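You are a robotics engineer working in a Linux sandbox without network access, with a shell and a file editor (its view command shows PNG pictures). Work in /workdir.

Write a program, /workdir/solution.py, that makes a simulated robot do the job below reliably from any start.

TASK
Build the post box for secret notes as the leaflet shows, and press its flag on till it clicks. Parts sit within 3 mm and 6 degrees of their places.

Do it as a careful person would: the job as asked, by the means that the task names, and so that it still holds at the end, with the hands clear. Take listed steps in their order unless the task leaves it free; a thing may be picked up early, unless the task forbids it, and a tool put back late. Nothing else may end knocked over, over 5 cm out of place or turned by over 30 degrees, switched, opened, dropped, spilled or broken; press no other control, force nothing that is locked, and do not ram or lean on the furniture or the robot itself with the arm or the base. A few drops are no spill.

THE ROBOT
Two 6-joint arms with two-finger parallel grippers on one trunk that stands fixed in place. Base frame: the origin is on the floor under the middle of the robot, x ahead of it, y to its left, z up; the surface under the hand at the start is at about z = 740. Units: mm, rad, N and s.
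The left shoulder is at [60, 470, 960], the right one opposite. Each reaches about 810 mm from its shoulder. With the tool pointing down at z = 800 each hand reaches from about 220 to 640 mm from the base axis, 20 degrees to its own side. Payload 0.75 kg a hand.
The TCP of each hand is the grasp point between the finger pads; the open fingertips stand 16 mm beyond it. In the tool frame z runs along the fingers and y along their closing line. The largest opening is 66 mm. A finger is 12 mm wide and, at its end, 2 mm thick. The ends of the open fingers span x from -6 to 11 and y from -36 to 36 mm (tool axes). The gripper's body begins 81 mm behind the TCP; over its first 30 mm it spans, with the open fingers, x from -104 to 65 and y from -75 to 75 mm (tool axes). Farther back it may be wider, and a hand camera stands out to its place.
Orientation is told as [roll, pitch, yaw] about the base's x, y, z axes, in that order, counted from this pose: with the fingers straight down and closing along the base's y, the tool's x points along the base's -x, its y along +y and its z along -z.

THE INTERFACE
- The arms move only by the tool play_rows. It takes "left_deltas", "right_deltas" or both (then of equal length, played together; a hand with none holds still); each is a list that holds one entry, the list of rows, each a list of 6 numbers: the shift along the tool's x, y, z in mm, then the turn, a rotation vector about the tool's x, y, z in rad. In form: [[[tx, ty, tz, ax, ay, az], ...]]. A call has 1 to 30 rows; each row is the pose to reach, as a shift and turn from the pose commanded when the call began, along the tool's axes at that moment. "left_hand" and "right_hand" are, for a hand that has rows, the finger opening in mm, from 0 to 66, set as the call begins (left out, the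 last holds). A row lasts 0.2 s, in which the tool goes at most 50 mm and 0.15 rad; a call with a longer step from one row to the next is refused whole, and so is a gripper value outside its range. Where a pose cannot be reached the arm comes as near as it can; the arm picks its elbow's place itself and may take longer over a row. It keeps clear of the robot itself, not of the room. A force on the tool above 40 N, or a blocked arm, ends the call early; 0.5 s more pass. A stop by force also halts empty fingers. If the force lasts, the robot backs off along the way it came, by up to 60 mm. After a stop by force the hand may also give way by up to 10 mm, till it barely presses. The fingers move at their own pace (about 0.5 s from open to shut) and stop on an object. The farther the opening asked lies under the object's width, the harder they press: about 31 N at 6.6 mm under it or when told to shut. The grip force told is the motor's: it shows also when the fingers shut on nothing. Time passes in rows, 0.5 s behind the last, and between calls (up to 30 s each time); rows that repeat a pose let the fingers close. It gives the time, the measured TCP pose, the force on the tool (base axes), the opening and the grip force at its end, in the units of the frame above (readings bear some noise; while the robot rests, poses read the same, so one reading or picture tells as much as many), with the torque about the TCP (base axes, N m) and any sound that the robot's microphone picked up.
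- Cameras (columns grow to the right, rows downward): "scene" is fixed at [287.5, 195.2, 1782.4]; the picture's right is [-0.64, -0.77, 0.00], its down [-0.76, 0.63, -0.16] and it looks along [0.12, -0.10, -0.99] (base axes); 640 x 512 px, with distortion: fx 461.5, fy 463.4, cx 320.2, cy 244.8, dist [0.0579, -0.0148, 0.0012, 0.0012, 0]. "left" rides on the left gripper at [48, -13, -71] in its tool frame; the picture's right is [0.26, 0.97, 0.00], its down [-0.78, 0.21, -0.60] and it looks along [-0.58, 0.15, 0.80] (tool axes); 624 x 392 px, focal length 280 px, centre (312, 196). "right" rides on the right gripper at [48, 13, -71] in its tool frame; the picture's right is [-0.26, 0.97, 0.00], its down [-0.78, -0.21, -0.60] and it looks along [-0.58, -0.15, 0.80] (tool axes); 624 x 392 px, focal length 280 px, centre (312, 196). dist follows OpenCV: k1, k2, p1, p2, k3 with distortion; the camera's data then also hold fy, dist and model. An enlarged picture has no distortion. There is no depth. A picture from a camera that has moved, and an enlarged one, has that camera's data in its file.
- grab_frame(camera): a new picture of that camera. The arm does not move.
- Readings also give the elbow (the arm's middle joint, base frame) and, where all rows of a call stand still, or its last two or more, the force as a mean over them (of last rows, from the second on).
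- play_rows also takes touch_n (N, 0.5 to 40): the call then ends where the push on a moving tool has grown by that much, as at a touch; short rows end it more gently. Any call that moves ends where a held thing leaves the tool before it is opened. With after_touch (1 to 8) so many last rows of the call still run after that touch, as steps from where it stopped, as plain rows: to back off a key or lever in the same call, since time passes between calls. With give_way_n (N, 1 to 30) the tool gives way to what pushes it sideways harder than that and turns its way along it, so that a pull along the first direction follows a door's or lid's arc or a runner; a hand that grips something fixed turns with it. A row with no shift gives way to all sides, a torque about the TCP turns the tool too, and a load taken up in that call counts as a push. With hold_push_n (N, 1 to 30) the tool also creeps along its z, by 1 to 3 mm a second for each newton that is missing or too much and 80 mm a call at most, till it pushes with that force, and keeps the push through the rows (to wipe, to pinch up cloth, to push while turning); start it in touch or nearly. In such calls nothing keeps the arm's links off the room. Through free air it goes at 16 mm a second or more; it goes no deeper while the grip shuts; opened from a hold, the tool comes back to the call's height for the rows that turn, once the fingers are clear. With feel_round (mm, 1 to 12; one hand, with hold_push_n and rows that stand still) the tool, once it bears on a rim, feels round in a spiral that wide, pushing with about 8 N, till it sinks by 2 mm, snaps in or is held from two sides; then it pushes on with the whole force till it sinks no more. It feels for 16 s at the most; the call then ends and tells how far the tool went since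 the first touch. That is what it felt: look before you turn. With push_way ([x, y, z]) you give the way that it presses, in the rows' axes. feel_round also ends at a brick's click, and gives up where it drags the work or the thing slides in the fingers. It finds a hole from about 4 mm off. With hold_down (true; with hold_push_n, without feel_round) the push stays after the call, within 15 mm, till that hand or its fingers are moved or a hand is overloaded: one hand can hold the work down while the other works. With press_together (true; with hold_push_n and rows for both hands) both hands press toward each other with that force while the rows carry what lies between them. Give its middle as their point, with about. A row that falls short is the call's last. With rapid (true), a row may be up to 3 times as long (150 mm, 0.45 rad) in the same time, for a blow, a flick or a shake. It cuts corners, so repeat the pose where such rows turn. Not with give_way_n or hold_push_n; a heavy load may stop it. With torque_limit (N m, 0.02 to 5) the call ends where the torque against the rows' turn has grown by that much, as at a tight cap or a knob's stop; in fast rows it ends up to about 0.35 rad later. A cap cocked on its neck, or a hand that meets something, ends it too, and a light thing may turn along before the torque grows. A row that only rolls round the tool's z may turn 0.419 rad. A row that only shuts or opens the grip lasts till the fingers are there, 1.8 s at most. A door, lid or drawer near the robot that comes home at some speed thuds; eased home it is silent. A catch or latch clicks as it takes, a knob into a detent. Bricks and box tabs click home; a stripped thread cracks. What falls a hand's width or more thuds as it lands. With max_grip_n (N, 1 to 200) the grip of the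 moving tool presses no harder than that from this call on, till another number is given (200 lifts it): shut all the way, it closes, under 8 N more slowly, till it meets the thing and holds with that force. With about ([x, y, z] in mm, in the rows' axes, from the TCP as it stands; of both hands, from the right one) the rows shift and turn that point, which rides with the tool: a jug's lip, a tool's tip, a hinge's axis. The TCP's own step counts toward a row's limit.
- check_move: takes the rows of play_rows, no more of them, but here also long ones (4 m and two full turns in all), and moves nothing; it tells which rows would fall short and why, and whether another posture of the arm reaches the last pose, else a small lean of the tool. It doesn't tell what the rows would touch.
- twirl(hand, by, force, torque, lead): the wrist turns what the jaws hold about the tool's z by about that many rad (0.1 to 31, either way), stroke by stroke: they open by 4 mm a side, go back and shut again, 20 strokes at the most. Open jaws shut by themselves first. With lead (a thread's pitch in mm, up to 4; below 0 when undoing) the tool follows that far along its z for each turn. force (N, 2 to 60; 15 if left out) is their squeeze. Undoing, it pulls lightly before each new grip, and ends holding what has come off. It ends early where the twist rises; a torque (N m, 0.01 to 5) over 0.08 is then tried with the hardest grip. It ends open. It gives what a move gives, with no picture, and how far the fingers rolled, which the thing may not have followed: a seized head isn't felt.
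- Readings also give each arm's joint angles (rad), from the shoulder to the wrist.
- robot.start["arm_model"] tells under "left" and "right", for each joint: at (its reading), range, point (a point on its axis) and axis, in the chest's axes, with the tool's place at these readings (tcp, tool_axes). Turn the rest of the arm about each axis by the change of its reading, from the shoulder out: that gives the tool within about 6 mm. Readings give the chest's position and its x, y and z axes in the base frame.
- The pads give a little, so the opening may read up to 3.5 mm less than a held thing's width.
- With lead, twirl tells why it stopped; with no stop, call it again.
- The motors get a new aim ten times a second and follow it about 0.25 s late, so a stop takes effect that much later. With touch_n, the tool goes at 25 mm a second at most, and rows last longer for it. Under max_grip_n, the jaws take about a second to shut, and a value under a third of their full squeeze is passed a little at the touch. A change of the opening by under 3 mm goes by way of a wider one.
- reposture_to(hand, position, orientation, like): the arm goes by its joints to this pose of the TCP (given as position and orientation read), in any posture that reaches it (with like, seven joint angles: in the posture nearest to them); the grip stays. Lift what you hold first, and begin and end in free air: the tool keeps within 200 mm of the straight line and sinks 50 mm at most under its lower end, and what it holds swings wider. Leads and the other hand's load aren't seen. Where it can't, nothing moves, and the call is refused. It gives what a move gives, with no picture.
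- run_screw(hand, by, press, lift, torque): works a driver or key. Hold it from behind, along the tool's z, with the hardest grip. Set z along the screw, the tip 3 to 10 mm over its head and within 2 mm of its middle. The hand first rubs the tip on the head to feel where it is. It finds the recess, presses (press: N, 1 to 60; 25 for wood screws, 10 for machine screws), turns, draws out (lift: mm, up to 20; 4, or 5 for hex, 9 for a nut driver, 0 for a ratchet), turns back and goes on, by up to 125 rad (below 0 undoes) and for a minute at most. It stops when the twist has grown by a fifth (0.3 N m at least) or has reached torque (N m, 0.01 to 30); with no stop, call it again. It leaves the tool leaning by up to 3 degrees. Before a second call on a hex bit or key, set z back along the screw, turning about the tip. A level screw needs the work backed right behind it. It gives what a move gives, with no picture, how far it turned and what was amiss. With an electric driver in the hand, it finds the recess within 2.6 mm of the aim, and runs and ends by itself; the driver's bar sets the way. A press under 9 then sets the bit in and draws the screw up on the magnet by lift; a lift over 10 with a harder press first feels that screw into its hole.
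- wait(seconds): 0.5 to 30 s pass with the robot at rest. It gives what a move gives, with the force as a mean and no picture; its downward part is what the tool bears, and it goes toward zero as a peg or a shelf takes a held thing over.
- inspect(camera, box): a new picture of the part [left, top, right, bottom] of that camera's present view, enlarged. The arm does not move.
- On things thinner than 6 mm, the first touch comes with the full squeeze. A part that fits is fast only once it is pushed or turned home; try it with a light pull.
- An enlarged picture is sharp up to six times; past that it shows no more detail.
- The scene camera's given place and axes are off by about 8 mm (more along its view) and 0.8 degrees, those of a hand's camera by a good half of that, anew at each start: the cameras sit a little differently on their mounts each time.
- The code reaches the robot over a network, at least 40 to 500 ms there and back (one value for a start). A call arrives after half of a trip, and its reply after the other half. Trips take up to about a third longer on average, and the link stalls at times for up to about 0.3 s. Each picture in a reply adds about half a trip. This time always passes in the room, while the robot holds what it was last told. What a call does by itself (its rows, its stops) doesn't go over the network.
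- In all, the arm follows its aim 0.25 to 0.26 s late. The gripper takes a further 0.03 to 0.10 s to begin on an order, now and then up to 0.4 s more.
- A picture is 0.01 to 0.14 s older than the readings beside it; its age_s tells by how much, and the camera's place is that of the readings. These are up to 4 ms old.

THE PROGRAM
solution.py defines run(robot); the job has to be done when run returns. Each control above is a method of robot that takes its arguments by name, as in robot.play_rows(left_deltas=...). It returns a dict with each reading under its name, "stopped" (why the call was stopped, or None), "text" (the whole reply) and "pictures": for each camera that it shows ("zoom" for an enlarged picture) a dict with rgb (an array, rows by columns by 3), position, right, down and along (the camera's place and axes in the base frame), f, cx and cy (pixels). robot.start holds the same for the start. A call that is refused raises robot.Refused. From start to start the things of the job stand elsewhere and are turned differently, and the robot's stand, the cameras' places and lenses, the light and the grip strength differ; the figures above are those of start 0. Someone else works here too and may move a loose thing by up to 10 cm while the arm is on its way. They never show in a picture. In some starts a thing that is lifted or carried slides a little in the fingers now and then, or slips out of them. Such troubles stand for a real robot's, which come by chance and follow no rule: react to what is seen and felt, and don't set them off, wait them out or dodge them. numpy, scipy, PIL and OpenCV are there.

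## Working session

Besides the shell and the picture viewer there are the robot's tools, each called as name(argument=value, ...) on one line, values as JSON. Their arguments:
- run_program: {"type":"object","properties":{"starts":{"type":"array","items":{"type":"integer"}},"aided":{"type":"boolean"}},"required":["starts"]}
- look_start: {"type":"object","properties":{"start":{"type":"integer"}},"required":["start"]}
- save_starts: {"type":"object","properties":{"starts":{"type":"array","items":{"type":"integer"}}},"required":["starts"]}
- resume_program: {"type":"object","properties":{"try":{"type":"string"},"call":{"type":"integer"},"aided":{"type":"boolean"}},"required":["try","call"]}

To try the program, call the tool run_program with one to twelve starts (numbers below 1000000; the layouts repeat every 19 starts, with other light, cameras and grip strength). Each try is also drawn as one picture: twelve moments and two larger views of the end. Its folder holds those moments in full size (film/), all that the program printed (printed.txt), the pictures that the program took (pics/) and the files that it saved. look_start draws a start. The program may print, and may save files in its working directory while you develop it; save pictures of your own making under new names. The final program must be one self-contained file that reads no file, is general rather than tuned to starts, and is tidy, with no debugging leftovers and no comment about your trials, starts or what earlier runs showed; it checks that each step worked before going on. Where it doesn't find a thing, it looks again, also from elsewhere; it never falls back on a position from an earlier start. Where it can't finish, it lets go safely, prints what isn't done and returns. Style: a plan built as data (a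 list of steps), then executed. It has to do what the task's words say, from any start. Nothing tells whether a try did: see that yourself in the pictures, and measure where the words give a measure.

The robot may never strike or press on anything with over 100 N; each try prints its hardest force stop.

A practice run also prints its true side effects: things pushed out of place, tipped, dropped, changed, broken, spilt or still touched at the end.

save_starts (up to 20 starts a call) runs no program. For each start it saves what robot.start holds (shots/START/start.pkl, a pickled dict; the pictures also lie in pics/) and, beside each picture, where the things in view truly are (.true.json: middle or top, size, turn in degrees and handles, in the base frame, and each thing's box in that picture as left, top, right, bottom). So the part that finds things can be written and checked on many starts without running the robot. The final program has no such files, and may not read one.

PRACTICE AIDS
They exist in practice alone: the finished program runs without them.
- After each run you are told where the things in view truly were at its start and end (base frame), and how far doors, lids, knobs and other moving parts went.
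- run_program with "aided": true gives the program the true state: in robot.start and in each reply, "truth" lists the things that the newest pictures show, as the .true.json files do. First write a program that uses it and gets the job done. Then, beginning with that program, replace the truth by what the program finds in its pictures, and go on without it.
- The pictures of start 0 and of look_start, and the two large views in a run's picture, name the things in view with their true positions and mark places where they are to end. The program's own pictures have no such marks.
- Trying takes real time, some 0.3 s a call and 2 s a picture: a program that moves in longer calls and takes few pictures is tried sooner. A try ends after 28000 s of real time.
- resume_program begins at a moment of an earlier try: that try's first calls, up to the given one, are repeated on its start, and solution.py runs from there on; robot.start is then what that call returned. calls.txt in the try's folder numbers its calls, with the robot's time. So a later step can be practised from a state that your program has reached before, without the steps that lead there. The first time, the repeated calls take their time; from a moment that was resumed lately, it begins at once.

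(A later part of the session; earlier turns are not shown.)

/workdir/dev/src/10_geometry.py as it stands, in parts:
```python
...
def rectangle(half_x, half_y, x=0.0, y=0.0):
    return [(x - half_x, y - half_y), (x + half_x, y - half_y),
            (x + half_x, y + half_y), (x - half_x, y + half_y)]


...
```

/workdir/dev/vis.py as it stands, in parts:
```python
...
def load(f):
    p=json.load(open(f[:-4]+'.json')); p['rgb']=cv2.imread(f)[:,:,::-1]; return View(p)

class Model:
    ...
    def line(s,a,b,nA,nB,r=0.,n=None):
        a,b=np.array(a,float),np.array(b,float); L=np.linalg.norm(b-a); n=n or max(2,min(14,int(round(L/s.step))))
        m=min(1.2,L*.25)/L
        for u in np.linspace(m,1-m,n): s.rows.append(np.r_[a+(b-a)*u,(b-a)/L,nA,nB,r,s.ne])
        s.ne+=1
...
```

View /workdir/start0/pics/000_scene.png

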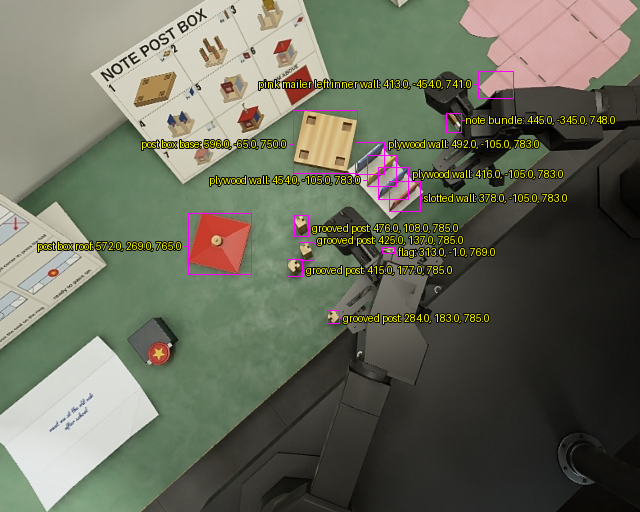

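View /workdir/dev/a.png

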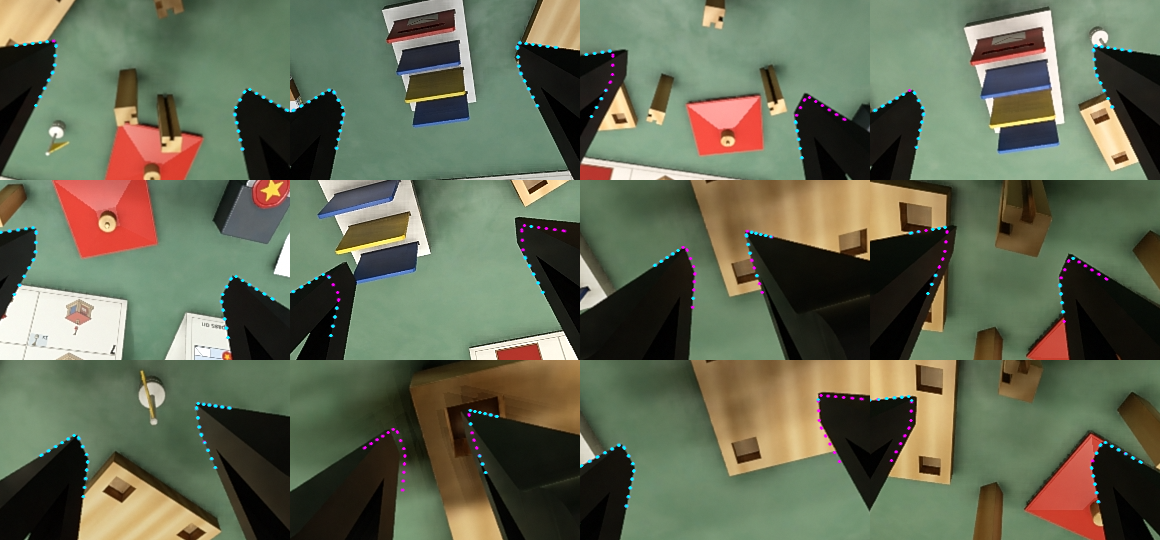

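```bash
cd /workdir; python -c "
import json,pickle
d=pickle.load(open('shots/0/start.pkl','rb'))
print(d.keys())
print(d['text'][:3000])
print(json.dumps(d['arm_model'])[:3000])
for t in json.load(open('shots/0/pics/000_scene.true.json')): print(t)
print({k:v for k,v in d['pictures']['scene'].items() if k!='rgb'})
"; ls shots/0/pics; cat dev/fk2.py
```

```text
dict_keys(['stopped', 'text', 'clock', 'left_position', 'left_orientation', 'left_contact_force', 'left_torque', 'left_gripper_width', 'left_grip_force', 'left_joint angles', 'left_elbow', 'right_position', 'right_orientation', 'right_contact_force', 'right_torque', 'right_gripper_width', 'right_grip_force', 'right_joint angles', 'right_elbow', 'chest position', 'chest axes', 'pictures', 'arm_model'])
clock: 0.0
left_position: [267.4, 111.7, 1078.5]
left_orientation: [0.018, 0.01, -0.004]
left_contact_force: [0.0, -0.3, -0.7]
left_torque: [0.04, 0.02, 0.01]
left_gripper_width: 66.1
left_grip_force: 0.0
left_joint angles: [1.045, 0.209, 0.0, 1.239, 0.0, 1.716, 1.042]
left_elbow: [121.0, 365.1, 1241.5]
right_position: [325.5, -136.3, 1036.0]
right_orientation: [-0.017, 0.014, 0.005]
right_contact_force: [0.4, 0.1, -0.1]
right_torque: [-0.01, -0.01, -0.01]
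right_gripper_width: 65.9
right_grip_force: 0.0
right_joint angles: [0.899, 0.248, 0.0, 1.325, 0.002, 1.592, 0.892]
right_elbow: [140.6, -367.0, 1236.9]
chest position: [-0.1, 0.2, 960.1]
chest axes: [[1.0, 0.0, 0.0], [0.0, 1.0, 0.0], [0.0, 0.0, 1.0]]
{"left": {"at": [1.04545, 0.20909, 0.0, 1.23849, 0.00035, 1.71479, 1.04144], "range": [[-3.05433, 3.05433], [-1.81514, 1.22173], [0.0, 0.0], [0.03491, 3.10669], [-3.05433, 3.05433], [-1.8326, 2.19911], [-3.05433, 3.05433]], "point": [[60.0, 470.0, -48.1], [60.0, 470.0, 0.0], [60.0, 470.0, 0.0], [120.4, 365.7, 281.1], [220.0, 194.0, 305.7], [269.8, 108.2, 318.0], [268.7, 110.0, 213.3]], "axis": [[0.0, 0.0, -1.0], [0.8651, 0.5015, 0.0], [0.0, 0.0, 0.0], [0.8651, 0.5015, 0.0], [-0.4977, 0.8586, -0.1229], [0.8651, 0.5015, -0.0003], [0.0107, -0.0179, 0.9998]], "slides": [false, false, false, false, false, false, false], "tcp": [267.7, 111.7, 118.3], "tool_axes": [[-0.9999, 0.0031, 0.0099], [0.0033, 0.9998, 0.0178], [-0.0099, 0.0179, -0.9998]]}, "right": {"at": [0.89867, 0.24731, 0.0, 1.32558, 0.00105, 1.59226, 0.89204], "range": [[-3.05433, 3.05433], [-1.81514, 1.22173], [0.0, 0.0], [0.03491, 3.10669], [-3.05433, 3.05433], [-1.8326, 2.19911], [-3.05433, 3.05433]], "point": [[60.0, -470.0, -48.0], [60.0, -470.0, 0.0], [60.0, -470.0, 0.0], [141.7, -367.4, 276.3], [266.2, -210.9, 275.9], [328.5, -132.6, 275.7], [326.9, -134.5, 171.0]], "axis": [[0.0, 0.0, 1.0], [-0.7825, 0.6227, 0.0], [0.0, 0.0, 0.0], [-0.7825, 0.6227, 0.0], [0.6227, 0.7825, -0.002], [-0.7825, 0.6227, 0.001], [-0.0154, -0.0177, -0.9997]], "slides": [false, false, false, false, false, false, false], "tcp": [325.5, -136.2, 76.0], "tool_axes": [[-0.9999, -0.0056, 0.0147], [-0.0059, 0.9998, -0.0176], [-0.0146, -0.0177, -0.9997]]}}
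time_s
things
{'position': array([ 287.5,  195.2, 1782.4]), 'right': array([-0.6429, -0.766 ,  0.    ]), 'down': array([-0.7559,  0.6344, -0.1615]), 'along': array([ 0.1237, -0.1038, -0.9869]), 'f': 461.5, 'cx': 320.2, 'cy': 244.8, 'fy': 463.4, 'dist': array([ 0.0579, -0.0148,  0.0012,  0.0012,  0.    ]), 'model': 'radial', 'age_s': 0.025}
000_left.json
000_left.png
000_left.true.json
000_right.json
000_right.png
000_right.true.json
000_scene.json
000_scene.png
000_scene.true.json
import sys; sys.path.insert(0,'/workdir/dev')
from fk1 import *
for run in ('007_start6','007_start25'):
    st,res=pickle.load(open(f'runs/{run}/res.pkl','rb'))
    print({k:v for k,v in st['pictures']['scene'].items() if k!='rgb'}); print({k:v for k,v in st['pictures']['left'].items() if k!='rgb'})
    for h in ('right','left'):
        k=xl.Kin(st,h); D=[r for r in res if r[0]==h]
        print('fk vs reading',np.abs([k.fk(q)[0]-p for _,q,p,R,*_ in D]).max(0))
        def f(x):
            o=[]
            for _,q,p,R,true,med,n in D:
                a,B,_=k.fk(q+x[:6]/100); a0,B0,_=k.fk(q)
                T=TR(x[12:15],Rz(x[15]/100))@TR(a,B)@inv(TR(a0,B0))@TR(p,R)@TR(x[6:9],rv(x[9:12]/100))
                o.append(np.r_[true[:3,3]-T[:3,3],lg(true[:3,:3]@T[:3,:3].T)*200])
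            return np.r_[np.ravel(o),x[:6]*.1,x[6:9]*.1,x[9:12]*1,x[12:15]*1,x[15]*2]
        r=least_squares(f,np.zeros(16)); e=r.fun[:len(D)*6].reshape(-1,6)
        print(run,h,'dq deg',np.degrees(r.x[:6]/100),'mount',r.x[6:9],np.degrees(r.x[9:12]/100),r.x[12:]); print('  rms',e[:,:3].std(0),np.degrees(e[:,3:].std(0)/200))
# lens
m=base(s=10.3,d=14); T=TR([423,9,740],Rz(np.radians(179)))
for run in ('007_start6','007_start25'):
  st,out=pickle.load(open(f'runs/{run}/data.pkl','rb'))
  for h in ('right','left'):
    obs=[]
    for hh,q,_,pic in out:
        if hh!=h: continue
        v=View(pic); C,*_=locate(v,m,T); eye=inv(C)[:3,3]; P,ok,sil,side,a,b=m.outline(eye); ok&=~m.hides(P,eye)&(m.P[:,2]>19)
        uv=v.px(ap(C,P)); t=unit(v.px(ap(C,P+m.t*.1))-uv); n=np.c_[-t[:,1],t[:,0]]; ok&=(uv>4).all(1)&(uv<[620,388]).all(1)
        d,g=find_edges(v,uv,n,3,along=1); ok&=g>.03
        obs.append((C,P[ok],(uv+d[:,None]*n)[ok],n[ok]))
    def f(x):
        o=[]
        for (C,P,q,n),w in zip(obs,x[4:].reshape(-1,6)):
            Q=ap(C@TR(w[:3],rv(w[3:]/100)),P); u=Q[:,:2]/Q[:,2:]; u=u*(1+x[3]/100*(u**2).sum(1))[:,None]
            o.append(((u*(v.f+x[0])+v.c+x[1:3]-q)*n).sum(1))
        return np.concatenate(o)
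    r=least_squares(f,np.zeros(4+6*len(obs)),loss='cauchy',f_scale=.4,max_nfev=20); print(run,h,r.x[:4],np.median(np.abs(r.fun)))
```

```bash
cd /workdir; python - <<'E'
import json,pickle,glob,numpy as np,cv2
d=json.load(open('shots/0/pics/000_scene.true.json'))
for t in d['things']: print(t)
L={}
for s in range(19):
    T={}
    for f in glob.glob(f'shots/{s}/pics/*.true.json'):
        for t in json.load(open(f))['things']:
            T[(t['name'],tuple(t.get('middle',t.get('top',[0]))))]=t
    L[s]=list(T.values())
    print(s,sorted(t['name'][-9:] for t in L[s]))
pickle.dump(L,open('dev/layouts.pkl','wb'))
E
ls runs/010_start6; cat runs/010_start6/calls.txt | head -5
```

```text
{'name': 'post box base', 'centre': [596.0, -65.0, 750.0], 'size': [124.0, 124.0, 20.0], 'yaw': 128.0, 'tilt': 0, 'foot_top_z': [740.0, 760.0], 'box': [293, 110, 357, 173]}
{'name': 'grooved post', 'centre': [476.0, 108.0, 785.0], 'size': [20.0, 20.0, 90.0], 'yaw': -99.0, 'tilt': 0, 'foot_top_z': [740.0, 830.0], 'box': [294, 215, 308, 236]}
{'name': 'grooved post', 'centre': [284.0, 183.0, 785.0], 'size': [20.0, 20.0, 90.0], 'yaw': 5.0, 'tilt': 0, 'foot_top_z': [740.0, 830.0], 'box': [327, 310, 339, 323]}
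{'name': 'grooved post', 'centre': [425.0, 137.0, 785.0], 'size': [20.0, 20.0, 90.0], 'yaw': -102.0, 'tilt': 0, 'foot_top_z': [740.0, 830.0], 'box': [299, 242, 313, 260]}
{'name': 'grooved post', 'centre': [415.0, 177.0, 785.0], 'size': [20.0, 20.0, 90.0], 'yaw': -176.0, 'tilt': 0, 'foot_top_z': [740.0, 830.0], 'box': [287, 259, 302, 276]}
{'name': 'slotted wall', 'centre': [378.0, -105.0, 783.0], 'size': [73.0, 4.0, 75.0], 'yaw': -90.0, 'tilt': 0, 'foot_top_z': [746.0, 821.0], 'box': [389, 181, 420, 211]}
{'name': 'plywood wall', 'centre': [454.0, -105.0, 783.0], 'size': [73.0, 4.0, 75.0], 'yaw': -90.0, 'tilt': 0, 'foot_top_z': [746.0, 821.0], 'box': [367, 155, 396, 186]}
{'name': 'plywood wall', 'centre': [416.0, -105.0, 783.0], 'size': [73.0, 4.0, 75.0], 'yaw': -90.0, 'tilt': 0, 'foot_top_z': [746.0, 821.0], 'box': [378, 167, 408, 199]}
{'name': 'plywood wall', 'centre': [492.0, -105.0, 783.0], 'size': [73.0, 4.0, 75.0], 'yaw': -90.0, 'tilt': 0, 'foot_top_z': [746.0, 821.0], 'box': [355, 142, 384, 174]}
{'name': 'post box roof', 'centre': [572.0, 269.0, 765.0], 'size': [116.0, 116.0, 50.0], 'yaw': 126.0, 'tilt': 0, 'foot_top_z': [740.0, 790.0], 'box': [188, 213, 251, 274]}
{'name': 'flag', 'centre': [313.0, -1.0, 769.0], 'size': [18.0, 35.0, 59.0], 'yaw': -39.0, 'tilt': 0, 'foot_top_z': [740.0, 799.0], 'box': [382, 247, 394, 253]}
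{'name': 'note bundle', 'centre': [445.0, -345.0, 748.0], 'size': [86.0, 49.0, 17.0], 'yaw': -6.0, 'tilt': 0, 'foot_top_z': [740.0, 757.0], 'box': [446, 113, 461, 132]}
{'name': 'pink mailer left inner wall', 'centre': [413.0, -454.0, 741.0], 'handles': [[413.0, -434.0, 741.0]], 'moves': 'turns', 'axis': [1.0, 0.0, 0.0], 'pivot': [413.0, -482.0, 741.0], 'now': 0.0, 'shut_open': [90.0, 0.0], 'box': [478, 71, 513, 98]}
0 [' box base', ' box roof', 'flag', 'nner wall', 'oved post', 'te bundle', 'tted wall', 'wood wall']
1 [' box base', ' box roof', ' wax seal', 'al holder', 'flag', 'ht corner', 'nner wall', 'oved post', 'te bundle', 'tted wall', 'wood wall']
2 [' box base', ' box roof', ' wax seal', 'al holder', 'flag', 'oved post', 'te bundle', 'tted wall', 'wood wall']
3 [' box base', ' box roof', ' wax seal', 'al holder', 'flag', 'oved post', 'te bundle', 'tted wall', 'wood wall']
4 [' box base', ' box roof', ' wax seal', 'flag', 'oved post', 'te bundle', 'tted wall', 'wood wall']
5 [' box base', ' box roof', 'flag', 'oved post', 'te bundle', 'tted wall', 'wood wall']
6 [' box base', ' box roof', ' wax seal', 'flag', 'oved post', 'tted wall', 'wood wall']
7 [' box base', ' box roof', ' wax seal', 'al holder', 'flag', 'ht corner', 'leaflet', 'oved post', 'te bundle', 'tted wall', 'wood wall']
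8 [' box base', ' box roof', 'flag', 'nner wall', 'oved post', 'te bundle', 'tted wall', 'wood wall']
9 [' box base', ' box roof', ' wax seal', 'al holder', 'flag', 'ht corner', 'leaflet', 'oved post', 'te bundle', 'tted wall', 'wood wall']
10 [' box base', ' box roof', ' wax seal', 'al holder', 'flag', 'oved post', 'te bundle', 'tted wall', 'wood wall']
11 [' box base', ' box roof', ' wax seal', 'al holder', 'flag', 'oved post', 'te bundle', 'tted wall', 'wood wall']
12 [' box base', ' box roof', ' wax seal', 'al holder', 'flag', 'oved post', 'tted wall', 'wood wall']
13 [' box base', ' box roof', ' wall top', ' wax seal', 'al holder', 'flag', 'nner wall', 'oved post', 'te bundle', 'tted wall', 'wood wall']
14 [' box base', ' box roof', 'flag', 'oved post', 'te bundle', 'tted wall', 'wood wall']
15 [' box base', ' box roof', ' wall top', ' wax seal', 'flag', 'nner wall', 'oved post', 'te bundle', 'tted wall', 'uter wall', 'wood wall']
16 [' box base', ' box roof', ' wax seal', 'al holder', 'flag', 'oved post', 'te bundle', 'tted wall', 'wood wall']
17 [' box base', ' box roof', ' wax seal', 'al holder', 'flag', 'oved post', 'te bundle', 'tted wall', 'wood wall']
18 [' box base', ' box roof', ' wax seal', 'al holder', 'flag', 'ht corner', 'leaflet', 'oved post', 'te bundle', 'tted wall', 'wood wall']
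calls.txt
film
film.png
log.txt
pics
printed.txt
seq.pkl
solution.py
1 1.3 s reposture_to
2 2.1 s play_rows
3 2.9 s play_rows
4 3.8 s play_rows
5 4.6 s play_rows
```

```bash
cd /workdir; python - <<'E'
import json,pickle,glob,numpy as np,cv2
L={}
ims=[]
for s in range(19):
    T={}
    for f in glob.glob(f'shots/{s}/pics/*.true.json'):
        for t in json.load(open(f))['things']:
            T[(t['name'],tuple(t.get('centre',[0])))]=t
    L[s]=list(T.values())
    im=np.full((290,380,3),255,np.uint8); k=.42
    P=lambda x,y:(int(190-(y-30)*k),int(290-(x-120)*k))
    for sg in (1,-1):
        for r in (590,):
            cv2.circle(im,P(60,470*sg),int(r*k),(200,200,200),1)
    for t in L[s]:
        if 'size' not in t: continue
        c=t['centre'];w,h=t['size'][:2];a=np.radians(t['yaw'])
        R=np.array([[np.cos(a),-np.sin(a)],[np.sin(a),np.cos(a)]])
        col={'post box base':(0,140,200),'post box roof':(0,0,255),'grooved post':(0,80,120),'flag':(0,200,200),'slotted wall':(0,0,255),'plywood wall':(255,0,0)}.get(t['name'],(120,120,120))
        cv2.polylines(im,[np.array([P(*(c[:2]+R@[i*w/2,j*h/2])) for i,j in((1,1),(1,-1),(-1,-1),(-1,1))])],True,col,2)
        if t['name']=='slotted wall':
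            cv2.rectangle(im,P(c[0]-18,c[1]-48),P(c[0]+132,c[1]+48),(100,100,100),1); cv2.line(im,P(c[0]-100,600),P(c[0]-100,-600),(0,160,0),1)
    cv2.putText(im,str(s)+' n=%d'%sum(t['name']=='grooved post' for t in L[s]),(3,15),0,.5,(0,0,0),1); cv2.rectangle(im,(0,0),(379,289),(0,0,0))
    ims.append(im)
ims.append(ims[0]*0)
cv2.imwrite('dev/a.png',np.vstack([np.hstack(ims[i:i+4]) for i in range(0,20,4)]))
pickle.dump(L,open('dev/layouts.pkl','wb'))
E
```

```text
(no output)
```

View /workdir/dev/a.png

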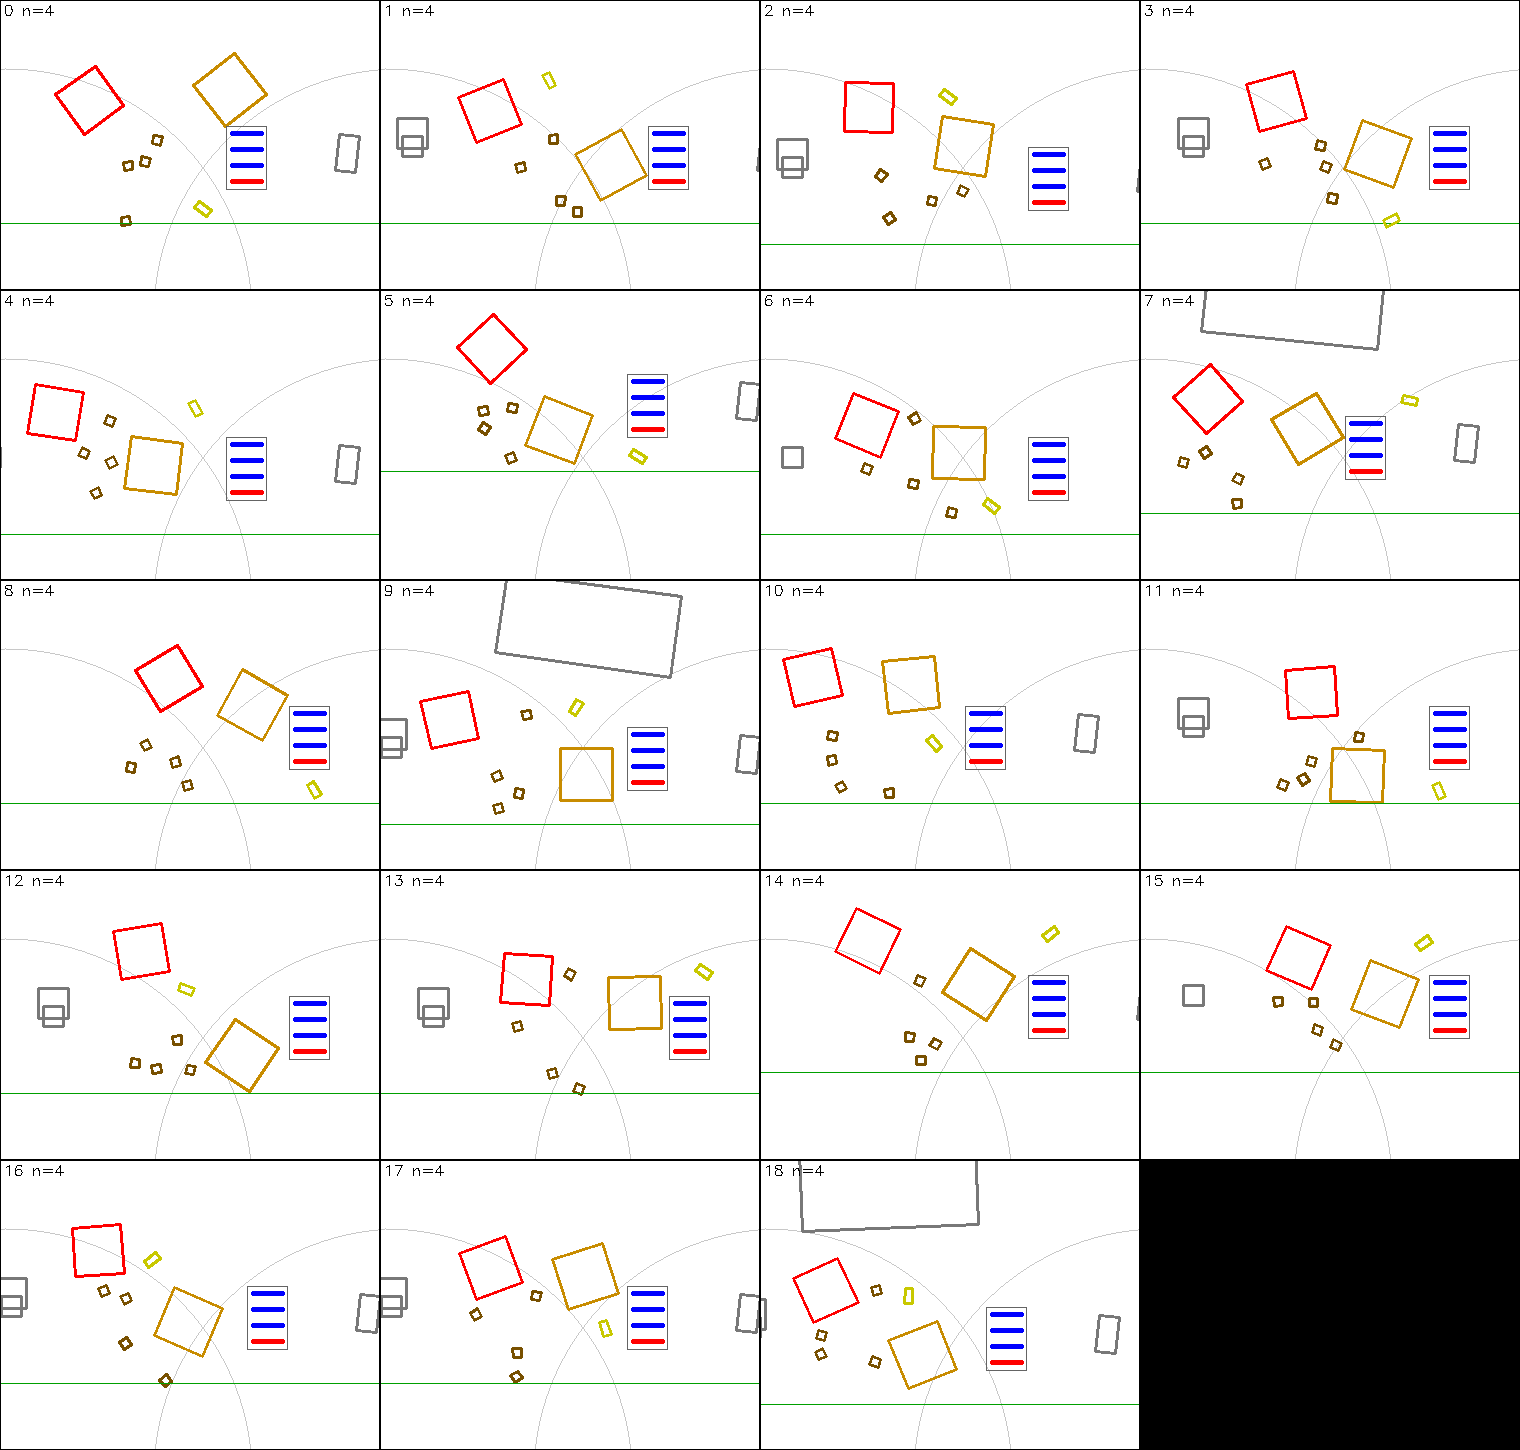

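```bash
cd /workdir; python - <<'E'
import pickle,numpy as np
np.set_printoptions(precision=1,suppress=True,linewidth=200)
for t,c,cmd,q,p in pickle.load(open('runs/010_start6/seq.pkl','rb')): print(t,round(c,1),cmd,q,p)
for s in range(19):
    d=pickle.load(open(f'shots/{s}/start.pkl','rb')); print(d['chest position'],d['chest axes'],end=';')
E
```

```text
ramp 2.1 [1. 2. 2. 1. 1. 1.] [ 1.4  7.2 19.8 -1.1 -5.1  4.6] [ 396.2 -103.4  890.7]
ramp 2.9 [2. 4. 4. 2. 2. 2.] [ 1.6 10.3 18.   2.9 -0.2  5.6] [ 395.1 -103.3  889.7]
ramp 3.8 [3. 6. 6. 3. 3. 3.] [ 1.  14.9 16.8  4.7  3.5  4.4] [ 394.6 -103.8  887.8]
ramp 4.6 [4. 8. 8. 4. 4. 4.] [ 1.7 18.2 17.4  3.5  5.3  5.3] [ 394.  -104.3  886. ]
ramp 5.6 [ 5. 10. 10.  5.  5.  5.] [ 1.4 18.1 18.9  4.8 -0.4  4.7] [ 394.4 -103.7  885.6]
ramp 6.4 [ 6. 12. 12.  6.  6.  6.] [ 1.8 19.  17.7  5.1  5.5  4.9] [ 393.6 -104.2  885.5]
ramp 7.2 [ 7. 14. 14.  7.  7.  7.] [ 2.1 18.  20.9  5.7  1.2  5.1] [ 393.4 -104.   885.1]
ramp 8.1 [ 8. 16. 16.  8.  8.  8.] [ 2.4 23.9 21.9  5.1  8.5  7.3] [ 391.9 -105.6  882. ]
ramp 8.9 [ 9. 18. 18.  9.  9.  9.] [ 3.7 24.3 21.4  6.5  7.1  8.1] [ 391.5 -104.7  881.9]
ramp 9.8 [10. 20. 20. 10. 10. 10.] [ 4.5 26.  24.9  6.8  4.7  9.8] [ 390.7 -104.9  880.1]
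ramp 10.6 [11. 22. 22. 11. 11. 11.] [ 6.6 28.5 29.7  7.5  7.3 11.4] [ 388.4 -105.7  877.6]
ramp 11.4 [12. 24. 24. 12. 12. 12.] [ 8.9 32.3 30.1  6.5  6.  15.8] [ 387.6 -105.2  875.6]
ramp 12.3 [13. 26. 26. 13. 13. 13.] [ 9.6 34.2 30.   8.2  8.2 15.8] [ 386.7 -105.2  874.7]
ramp 13.1 [14. 28. 28. 14. 14. 14.] [ 9.3 35.5 31.5  8.4  8.3 15.4] [ 386.4 -105.7  873.7]
ramp 14.0 [15. 30. 30. 15. 15. 15.] [ 9.5 41.8 33.9 13.4 19.9 15.3] [ 383.2 -107.6  870.2]
ramp 14.8 [16. 32. 32. 16. 16. 16.] [11.  42.1 33.7 13.9 14.7 15.8] [ 383.3 -106.3  870. ]
ramp 15.6 [15. 30. 30. 15. 15. 15.] [11.7 43.  35.2 14.  12.3 16.5] [ 383.  -106.1  869.1]
ramp 16.5 [14. 28. 28. 14. 14. 14.] [11.5 42.  38.4 14.1 13.  15.1] [ 382.4 -106.9  868.8]
ramp 17.3 [13. 26. 26. 13. 13. 13.] [12.3 42.6 37.4 12.1 14.2 17.4] [ 382.4 -106.9  868.8]
ramp 18.2 [12. 24. 24. 12. 12. 12.] [11.5 43.3 34.9 12.6 13.9 16.7] [ 383.1 -106.5  869.1]
ramp 19.0 [11. 22. 22. 11. 11. 11.] [11.8 42.4 35.9 10.9 12.4 15.4] [ 383.3 -106.6  869.2]
ramp 19.9 [10. 20. 20. 10. 10. 10.] [11.7 43.8 34.5  8.  12.5 16.3] [ 383.9 -106.8  868.9]
ramp 20.8 [ 9. 18. 18.  9.  9.  9.] [11.7 42.  36.   7.4  2.9 16.8] [ 385.1 -105.7  869.2]
ramp 21.6 [ 8. 16. 16.  8.  8.  8.] [11.5 42.3 32.9  8.2  7.9 16.3] [ 385.  -105.7  870. ]
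ramp 22.5 [ 7. 14. 14.  7.  7.  7.] [11.5 42.  25.5  7.6  8.5 14.8] [ 386.5 -104.2  872.1]
ramp 23.3 [ 6. 12. 12.  6.  6.  6.] [11.6 41.1 25.1  6.6  4.9 15.4] [ 387.2 -103.6  872.6]
ramp 24.1 [ 5. 10. 10.  5.  5.  5.] [ 9.7 41.2 24.2  7.7  4.3 11.2] [ 388.  -103.8  872.8]
ramp 25.0 [4. 8. 8. 4. 4. 4.] [ 9.3 41.5 22.5  7.7  5.6 10.8] [ 388.3 -103.8  873.1]
ramp 25.9 [3. 6. 6. 3. 3. 3.] [ 9.  39.7 20.4  2.7  1.3 11.3] [ 390.2 -103.3  874.5]
ramp 26.8 [2. 4. 4. 2. 2. 2.] [ 7.2 39.1 12.   3.1  8.2  7.4] [ 391.6 -103.   877.2]
ramp 27.6 [1. 2. 2. 1. 1. 1.] [ 5.9 38.5 13.1  2.5  2.1  2.4] [ 392.8 -102.8  877.1]
ramp 28.4 [0. 0. 0. 0. 0. 0.] [ 3.4 38.7 11.   3.1  3.3 -0.2] [ 393.9 -103.3  877.6]
ramp 29.3 [-1. -2. -2. -1. -1. -1.] [ 3.5 33.5 11.1 -0.4 -2.8  0.2] [ 395.4 -102.5  880.1]
ramp 30.1 [-2. -4. -4. -2. -2. -2.] [ 3.3 33.7  9.8 -0.3  1.1 -0.2] [ 395.2 -102.9  880.4]
ramp 31.0 [-3. -6. -6. -3. -3. -3.] [ 3.2 29.2 10.9 -3.5 -2.4 -0.2] [ 396.2 -102.8  882.3]
ramp 31.8 [-4. -8. -8. -4. -4. -4.] [ 1.  28.4  1.7 -2.4  3.2 -3.6] [ 397.9 -102.2  885.3]
ramp 32.6 [ -5. -10. -10.  -5.  -5.  -5.] [ 0.7 26.1 -1.6 -7.1  0.6 -2.4] [ 399.8 -101.7  887.4]
ramp 33.5 [ -6. -12. -12.  -6.  -6.  -6.] [ 0.2 24.7 -3.5 -6.5  1.7 -3.2] [ 400.2 -101.5  888.6]
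ramp 34.3 [ -7. -14. -14.  -7.  -7.  -7.] [-1.8 24.3 -5.3 -5.9  0.3 -7.2] [ 401.4 -101.5  889.3]
ramp 35.2 [ -8. -16. -16.  -8.  -8.  -8.] [-2.3 18.4 -4.3 -8.5 -5.3 -7. ] [ 402.8 -101.1  892. ]
ramp 36.0 [ -9. -18. -18.  -9.  -9.  -9.] [-2.6 17.8 -8.5 -8.6 -3.3 -7.3] [ 403.5 -100.6  893.5]
ramp 36.9 [-10. -20. -20. -10. -10. -10.] [ -6.8  18.1 -10.5  -9.4  -3.8 -11.3] [ 405.6 -101.7  893.9]
ramp 37.7 [-11. -22. -22. -11. -11. -11.] [ -7.2  13.4 -10.4 -11.9  -8.2 -11. ] [ 406.9 -101.3  896.3]
ramp 38.5 [-12. -24. -24. -12. -12. -12.] [ -8.   13.4 -16.4 -10.5  -3.8 -10.2] [ 407.5 -100.8  898. ]
ramp 39.4 [-13. -26. -26. -13. -13. -13.] [ -9.   11.7 -16.5 -14.3  -8.3 -12.1] [ 409.1 -100.9  898.9]
ramp 40.2 [-14. -28. -28. -14. -14. -14.] [ -9.1  10.9 -20.6 -14.4  -6.2 -12.4] [ 409.7 -100.4  900.5]
ramp 41.0 [-15. -30. -30. -15. -15. -15.] [ -8.9   8.6 -23.  -17.5  -8.5 -11.3] [410.9 -99.8 902.4]
ramp 41.9 [-16. -32. -32. -16. -16. -16.] [-11.5   8.5 -25.5 -16.   -7.3 -15.5] [ 412.  -100.2  903.2]
ramp 42.7 [-15. -30. -30. -15. -15. -15.] [-12.    2.5 -22.7 -15.6 -19.  -17.2] [413.4 -98.9 905.5]
ramp 43.6 [-14. -28. -28. -14. -14. -14.] [-11.7   1.6 -21.8 -16.2  -9.9 -12.7] [ 412.  -100.4  905.6]
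ramp 44.4 [-13. -26. -26. -13. -13. -13.] [-11.1   2.1 -21.1 -16.5 -15.2  -9. ] [412.4 -99.6 905.2]
ramp 45.2 [-12. -24. -24. -12. -12. -12.] [-11.6   2.3 -21.5 -15.  -13.6  -9.9] [412.2 -99.7 905.2]
ramp 46.2 [-11. -22. -22. -11. -11. -11.] [-11.2   0.8 -11.4 -16.3 -16.5  -9. ] [ 410.8 -101.3  903. ]
ramp 47.0 [-10. -20. -20. -10. -10. -10.] [-10.9   1.4 -12.1 -16.2 -13.5  -8.7] [ 410.4 -101.5  902.9]
ramp 47.9 [ -9. -18. -18.  -9.  -9.  -9.] [-11.9   1.8 -12.2  -7.4 -12.7 -10.1] [ 409.4 -100.8  902.7]
ramp 48.7 [ -8. -16. -16.  -8.  -8.  -8.] [-11.7   0.8 -11.3  -8.   -9.1  -7.7] [ 408.8 -101.5  902.9]
ramp 49.5 [ -7. -14. -14.  -7.  -7.  -7.] [-10.9   2.   -9.3  -7.9  -8.1  -6.9] [ 407.9 -101.8  901.7]
ramp 50.4 [ -6. -12. -12.  -6.  -6.  -6.] [-10.6   0.4   0.4  -4.9 -14.8  -6.3] [ 406.5 -102.2  899.7]
ramp 51.2 [ -5. -10. -10.  -5.  -5.  -5.] [-9.2  2.8 -2.8 -6.8 -6.2 -5.4] [ 405.6 -102.7  899.4]
ramp 52.0 [-4. -8. -8. -4. -4. -4.] [-9.1  3.1 -3.  -6.7 -3.4 -7.3] [ 405.2 -103.   899.3]
ramp 52.9 [-3. -6. -6. -3. -3. -3.] [-8.9  2.5  0.2 -1.  -9.  -6.6] [ 404.5 -102.   898.7]
ramp 53.7 [-2. -4. -4. -2. -2. -2.] [ -8.9   2.3   5.1  -0.1 -10.2  -6.8] [ 403.6 -102.7  897.4]
ramp 54.6 [-1. -2. -2. -1. -1. -1.] [-8.7  9.5  5.  -0.1  1.8 -5.7] [ 401.6 -104.7  893.8]
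ramp 55.4 [0. 0. 0. 0. 0. 0.] [-8.1  9.2  6.  -0.2 -1.6 -5.1] [ 401.7 -104.2  893.7]
hold 57.0 [0. 0. 0. 0. 0. 0.] [-7.8 11.2  4.1 -0.2 -1.8 -4.8] [ 401.9 -103.8  893.2]
hold 58.7 [0. 0. 0. 0. 0. 0.] [-7.6 11.   5.4 -0.2 -3.  -4.5] [ 401.7 -103.8  892.9]
hold 60.3 [0. 0. 0. 0. 0. 0.] [-7.2  9.9  8.6 -0.2 -4.9 -4.2] [ 401.3 -104.   892.6]
hold 62.0 [0. 0. 0. 0. 0. 0.] [-7.  11.7  6.4 -0.1 -1.8 -4. ] [ 401.1 -104.   892.3]
hold 63.6 [0. 0. 0. 0. 0. 0.] [-6.7 11.4  7.6 -0.1 -2.7 -3.7] [ 400.9 -104.   892.1]
hold 65.2 [0. 0. 0. 0. 0. 0.] [-6.9 11.9  7.5 -0.1 -3.1 -3.9] [ 401.  -104.   891.9]
hold 66.9 [0. 0. 0. 0. 0. 0.] [-6.7 11.8  8.2 -0.1 -3.8 -3.7] [ 400.9 -104.   891.7]
hold 68.5 [0. 0. 0. 0. 0. 0.] [-6.2 13.1  6.7 -0.7 -1.4 -2.1] [ 400.7 -104.   891.5]
pulse6 69.6 [0. 0. 0. 0. 0. 0.] [-6.3 11.4 10.   4.5 -1.1 -4.6] [ 399.4 -104.   891.4]
pulse10 70.6 [0. 0. 0. 0. 0. 0.] [-6.  11.6 10.2  4.5 -1.4 -2.4] [ 399.3 -103.9  891.3]
pulse14 71.7 [0. 0. 0. 0. 0. 0.] [-5.3 12.3  8.6  3.3  3.7 -1.4] [ 398.8 -104.3  891.4]
pulse18 72.7 [0. 0. 0. 0. 0. 0.] [-4.6 13.   8.7  2.4 -0.6 -2.4] [ 399.2 -103.6  891. ]
pulse-6 73.7 [0. 0. 0. 0. 0. 0.] [-4.2 12.3 10.   0.8 -2.4 -1.5] [ 399.3 -103.6  891. ]
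pulse-10 74.9 [0. 0. 0. 0. 0. 0.] [-4.3 11.9 10.3 -2.1 -2.3 -0.8] [ 399.7 -104.1  891.1]
pulse-14 75.9 [0. 0. 0. 0. 0. 0.] [-4.3 11.9 10.2 -2.2 -5.1 -0.8] [ 400.1 -103.7  891.1]
pulse-18 77.0 [0. 0. 0. 0. 0. 0.] [-3.9 11.8 10.8 -3.6 -4.   0. ] [ 399.9 -104.   891. ]
dith 81.0 [0. 0. 0. 0. 0. 0.] [-1.2 20.   4.5 -2.6 -1.   1.4] [ 399.2 -102.5  888.7]
dith 85.1 [0. 0. 0. 0. 0. 0.] [-0.  18.7 10.4 -1.5  3.5  1.1] [ 396.9 -103.8  887.7]
dith 89.1 [0. 0. 0. 0. 0. 0.] [-0.9 20.5  6.8 -0.2  1.   1. ] [ 398.  -102.9  887.8]
dith 93.2 [0. 0. 0. 0. 0. 0.] [-0.2 22.3  5.3 -0.4 -2.1 -2.2] [ 398.4 -102.   887.3]
[-0.1, 0.2, 960.1] [[1.0, 0.0, 0.0], [0.0, 1.0, 0.0], [0.0, 0.0, 1.0]];[-0.1, 0.1, 960.0] [[1.0, 0.0, 0.0], [0.0, 1.0, 0.0], [0.0, 0.0, 1.0]];[0.0, -0.2, 959.9] [[1.0, 0.0, 0.0], [0.0, 1.0, 0.0], [0.0, 0.0, 1.0]];[-0.1, -0.0, 960.2] [[1.0, 0.0004, 0.0], [-0.0004, 1.0, 0.0], [0.0, 0.0, 1.0]];[0.1, 0.1, 959.9] [[1.0, 0.0, 0.0], [0.0, 1.0, 0.0], [0.0, 0.0, 1.0]];[0.1, 0.0, 959.9] [[1.0, 0.0004, 0.0], [-0.0004, 1.0, 0.0], [0.0, 0.0, 1.0]];[-0.0, 0.2, 960.1] [[1.0, 0.0, 0.0], [0.0, 1.0, 0.0], [0.0, 0.0, 1.0]];[-0.0, 0.0, 959.9] [[1.0, 0.0, 0.0], [0.0, 1.0, 0.0], [0.0, 0.0, 1.0]];[-0.0, -0.0, 960.3] [[1.0, 0.0, 0.0], [0.0, 1.0, 0.0], [0.0, 0.0, 1.0]];[-0.1, 0.1, 959.9] [[1.0, 0.0, 0.0], [0.0, 1.0, 0.0], [0.0, 0.0, 1.0]];[0.1, 0.0, 960.1] [[1.0, 0.0, 0.0], [0.0, 1.0, 0.0], [0.0, 0.0, 1.0]];[0.1, 0.0, 960.0] [[1.0, 0.0, 0.0], [0.0, 1.0, 0.0], [0.0, 0.0, 1.0]];[-0.1, -0.0, 960.0] [[1.0, 0.0, 0.0], [0.0, 1.0, 0.0], [0.0, 0.0, 1.0]];[-0.0, 0.2, 960.1] [[1.0, 0.0, 0.0], [0.0, 1.0, 0.0], [0.0, 0.0, 1.0]];[-0.0, 0.1, 959.9] [[1.0, 0.0004, 0.0], [-0.0004, 1.0, 0.0], [0.0, 0.0, 1.0]];[0.0, -0.0, 959.8] [[1.0, 0.0, 0.0], [0.0, 1.0, 0.0], [0.0, 0.0, 1.0]];[0.2, -0.2, 960.0] [[1.0, 0.0, 0.0], [0.0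, 1.0, 0.0], [0.0, 0.0, 1.0]];[0.0, 0.1, 960.0] [[1.0, 0.0004, 0.0], [-0.0004, 1.0, 0.0], [0.0, 0.0, 1.0]];[0.1, 0.1, 959.9] [[1.0, 0.0004, 0.0], [-0.0004, 1.0, 0.0], [0.0, 0.0, 1.0]];
```

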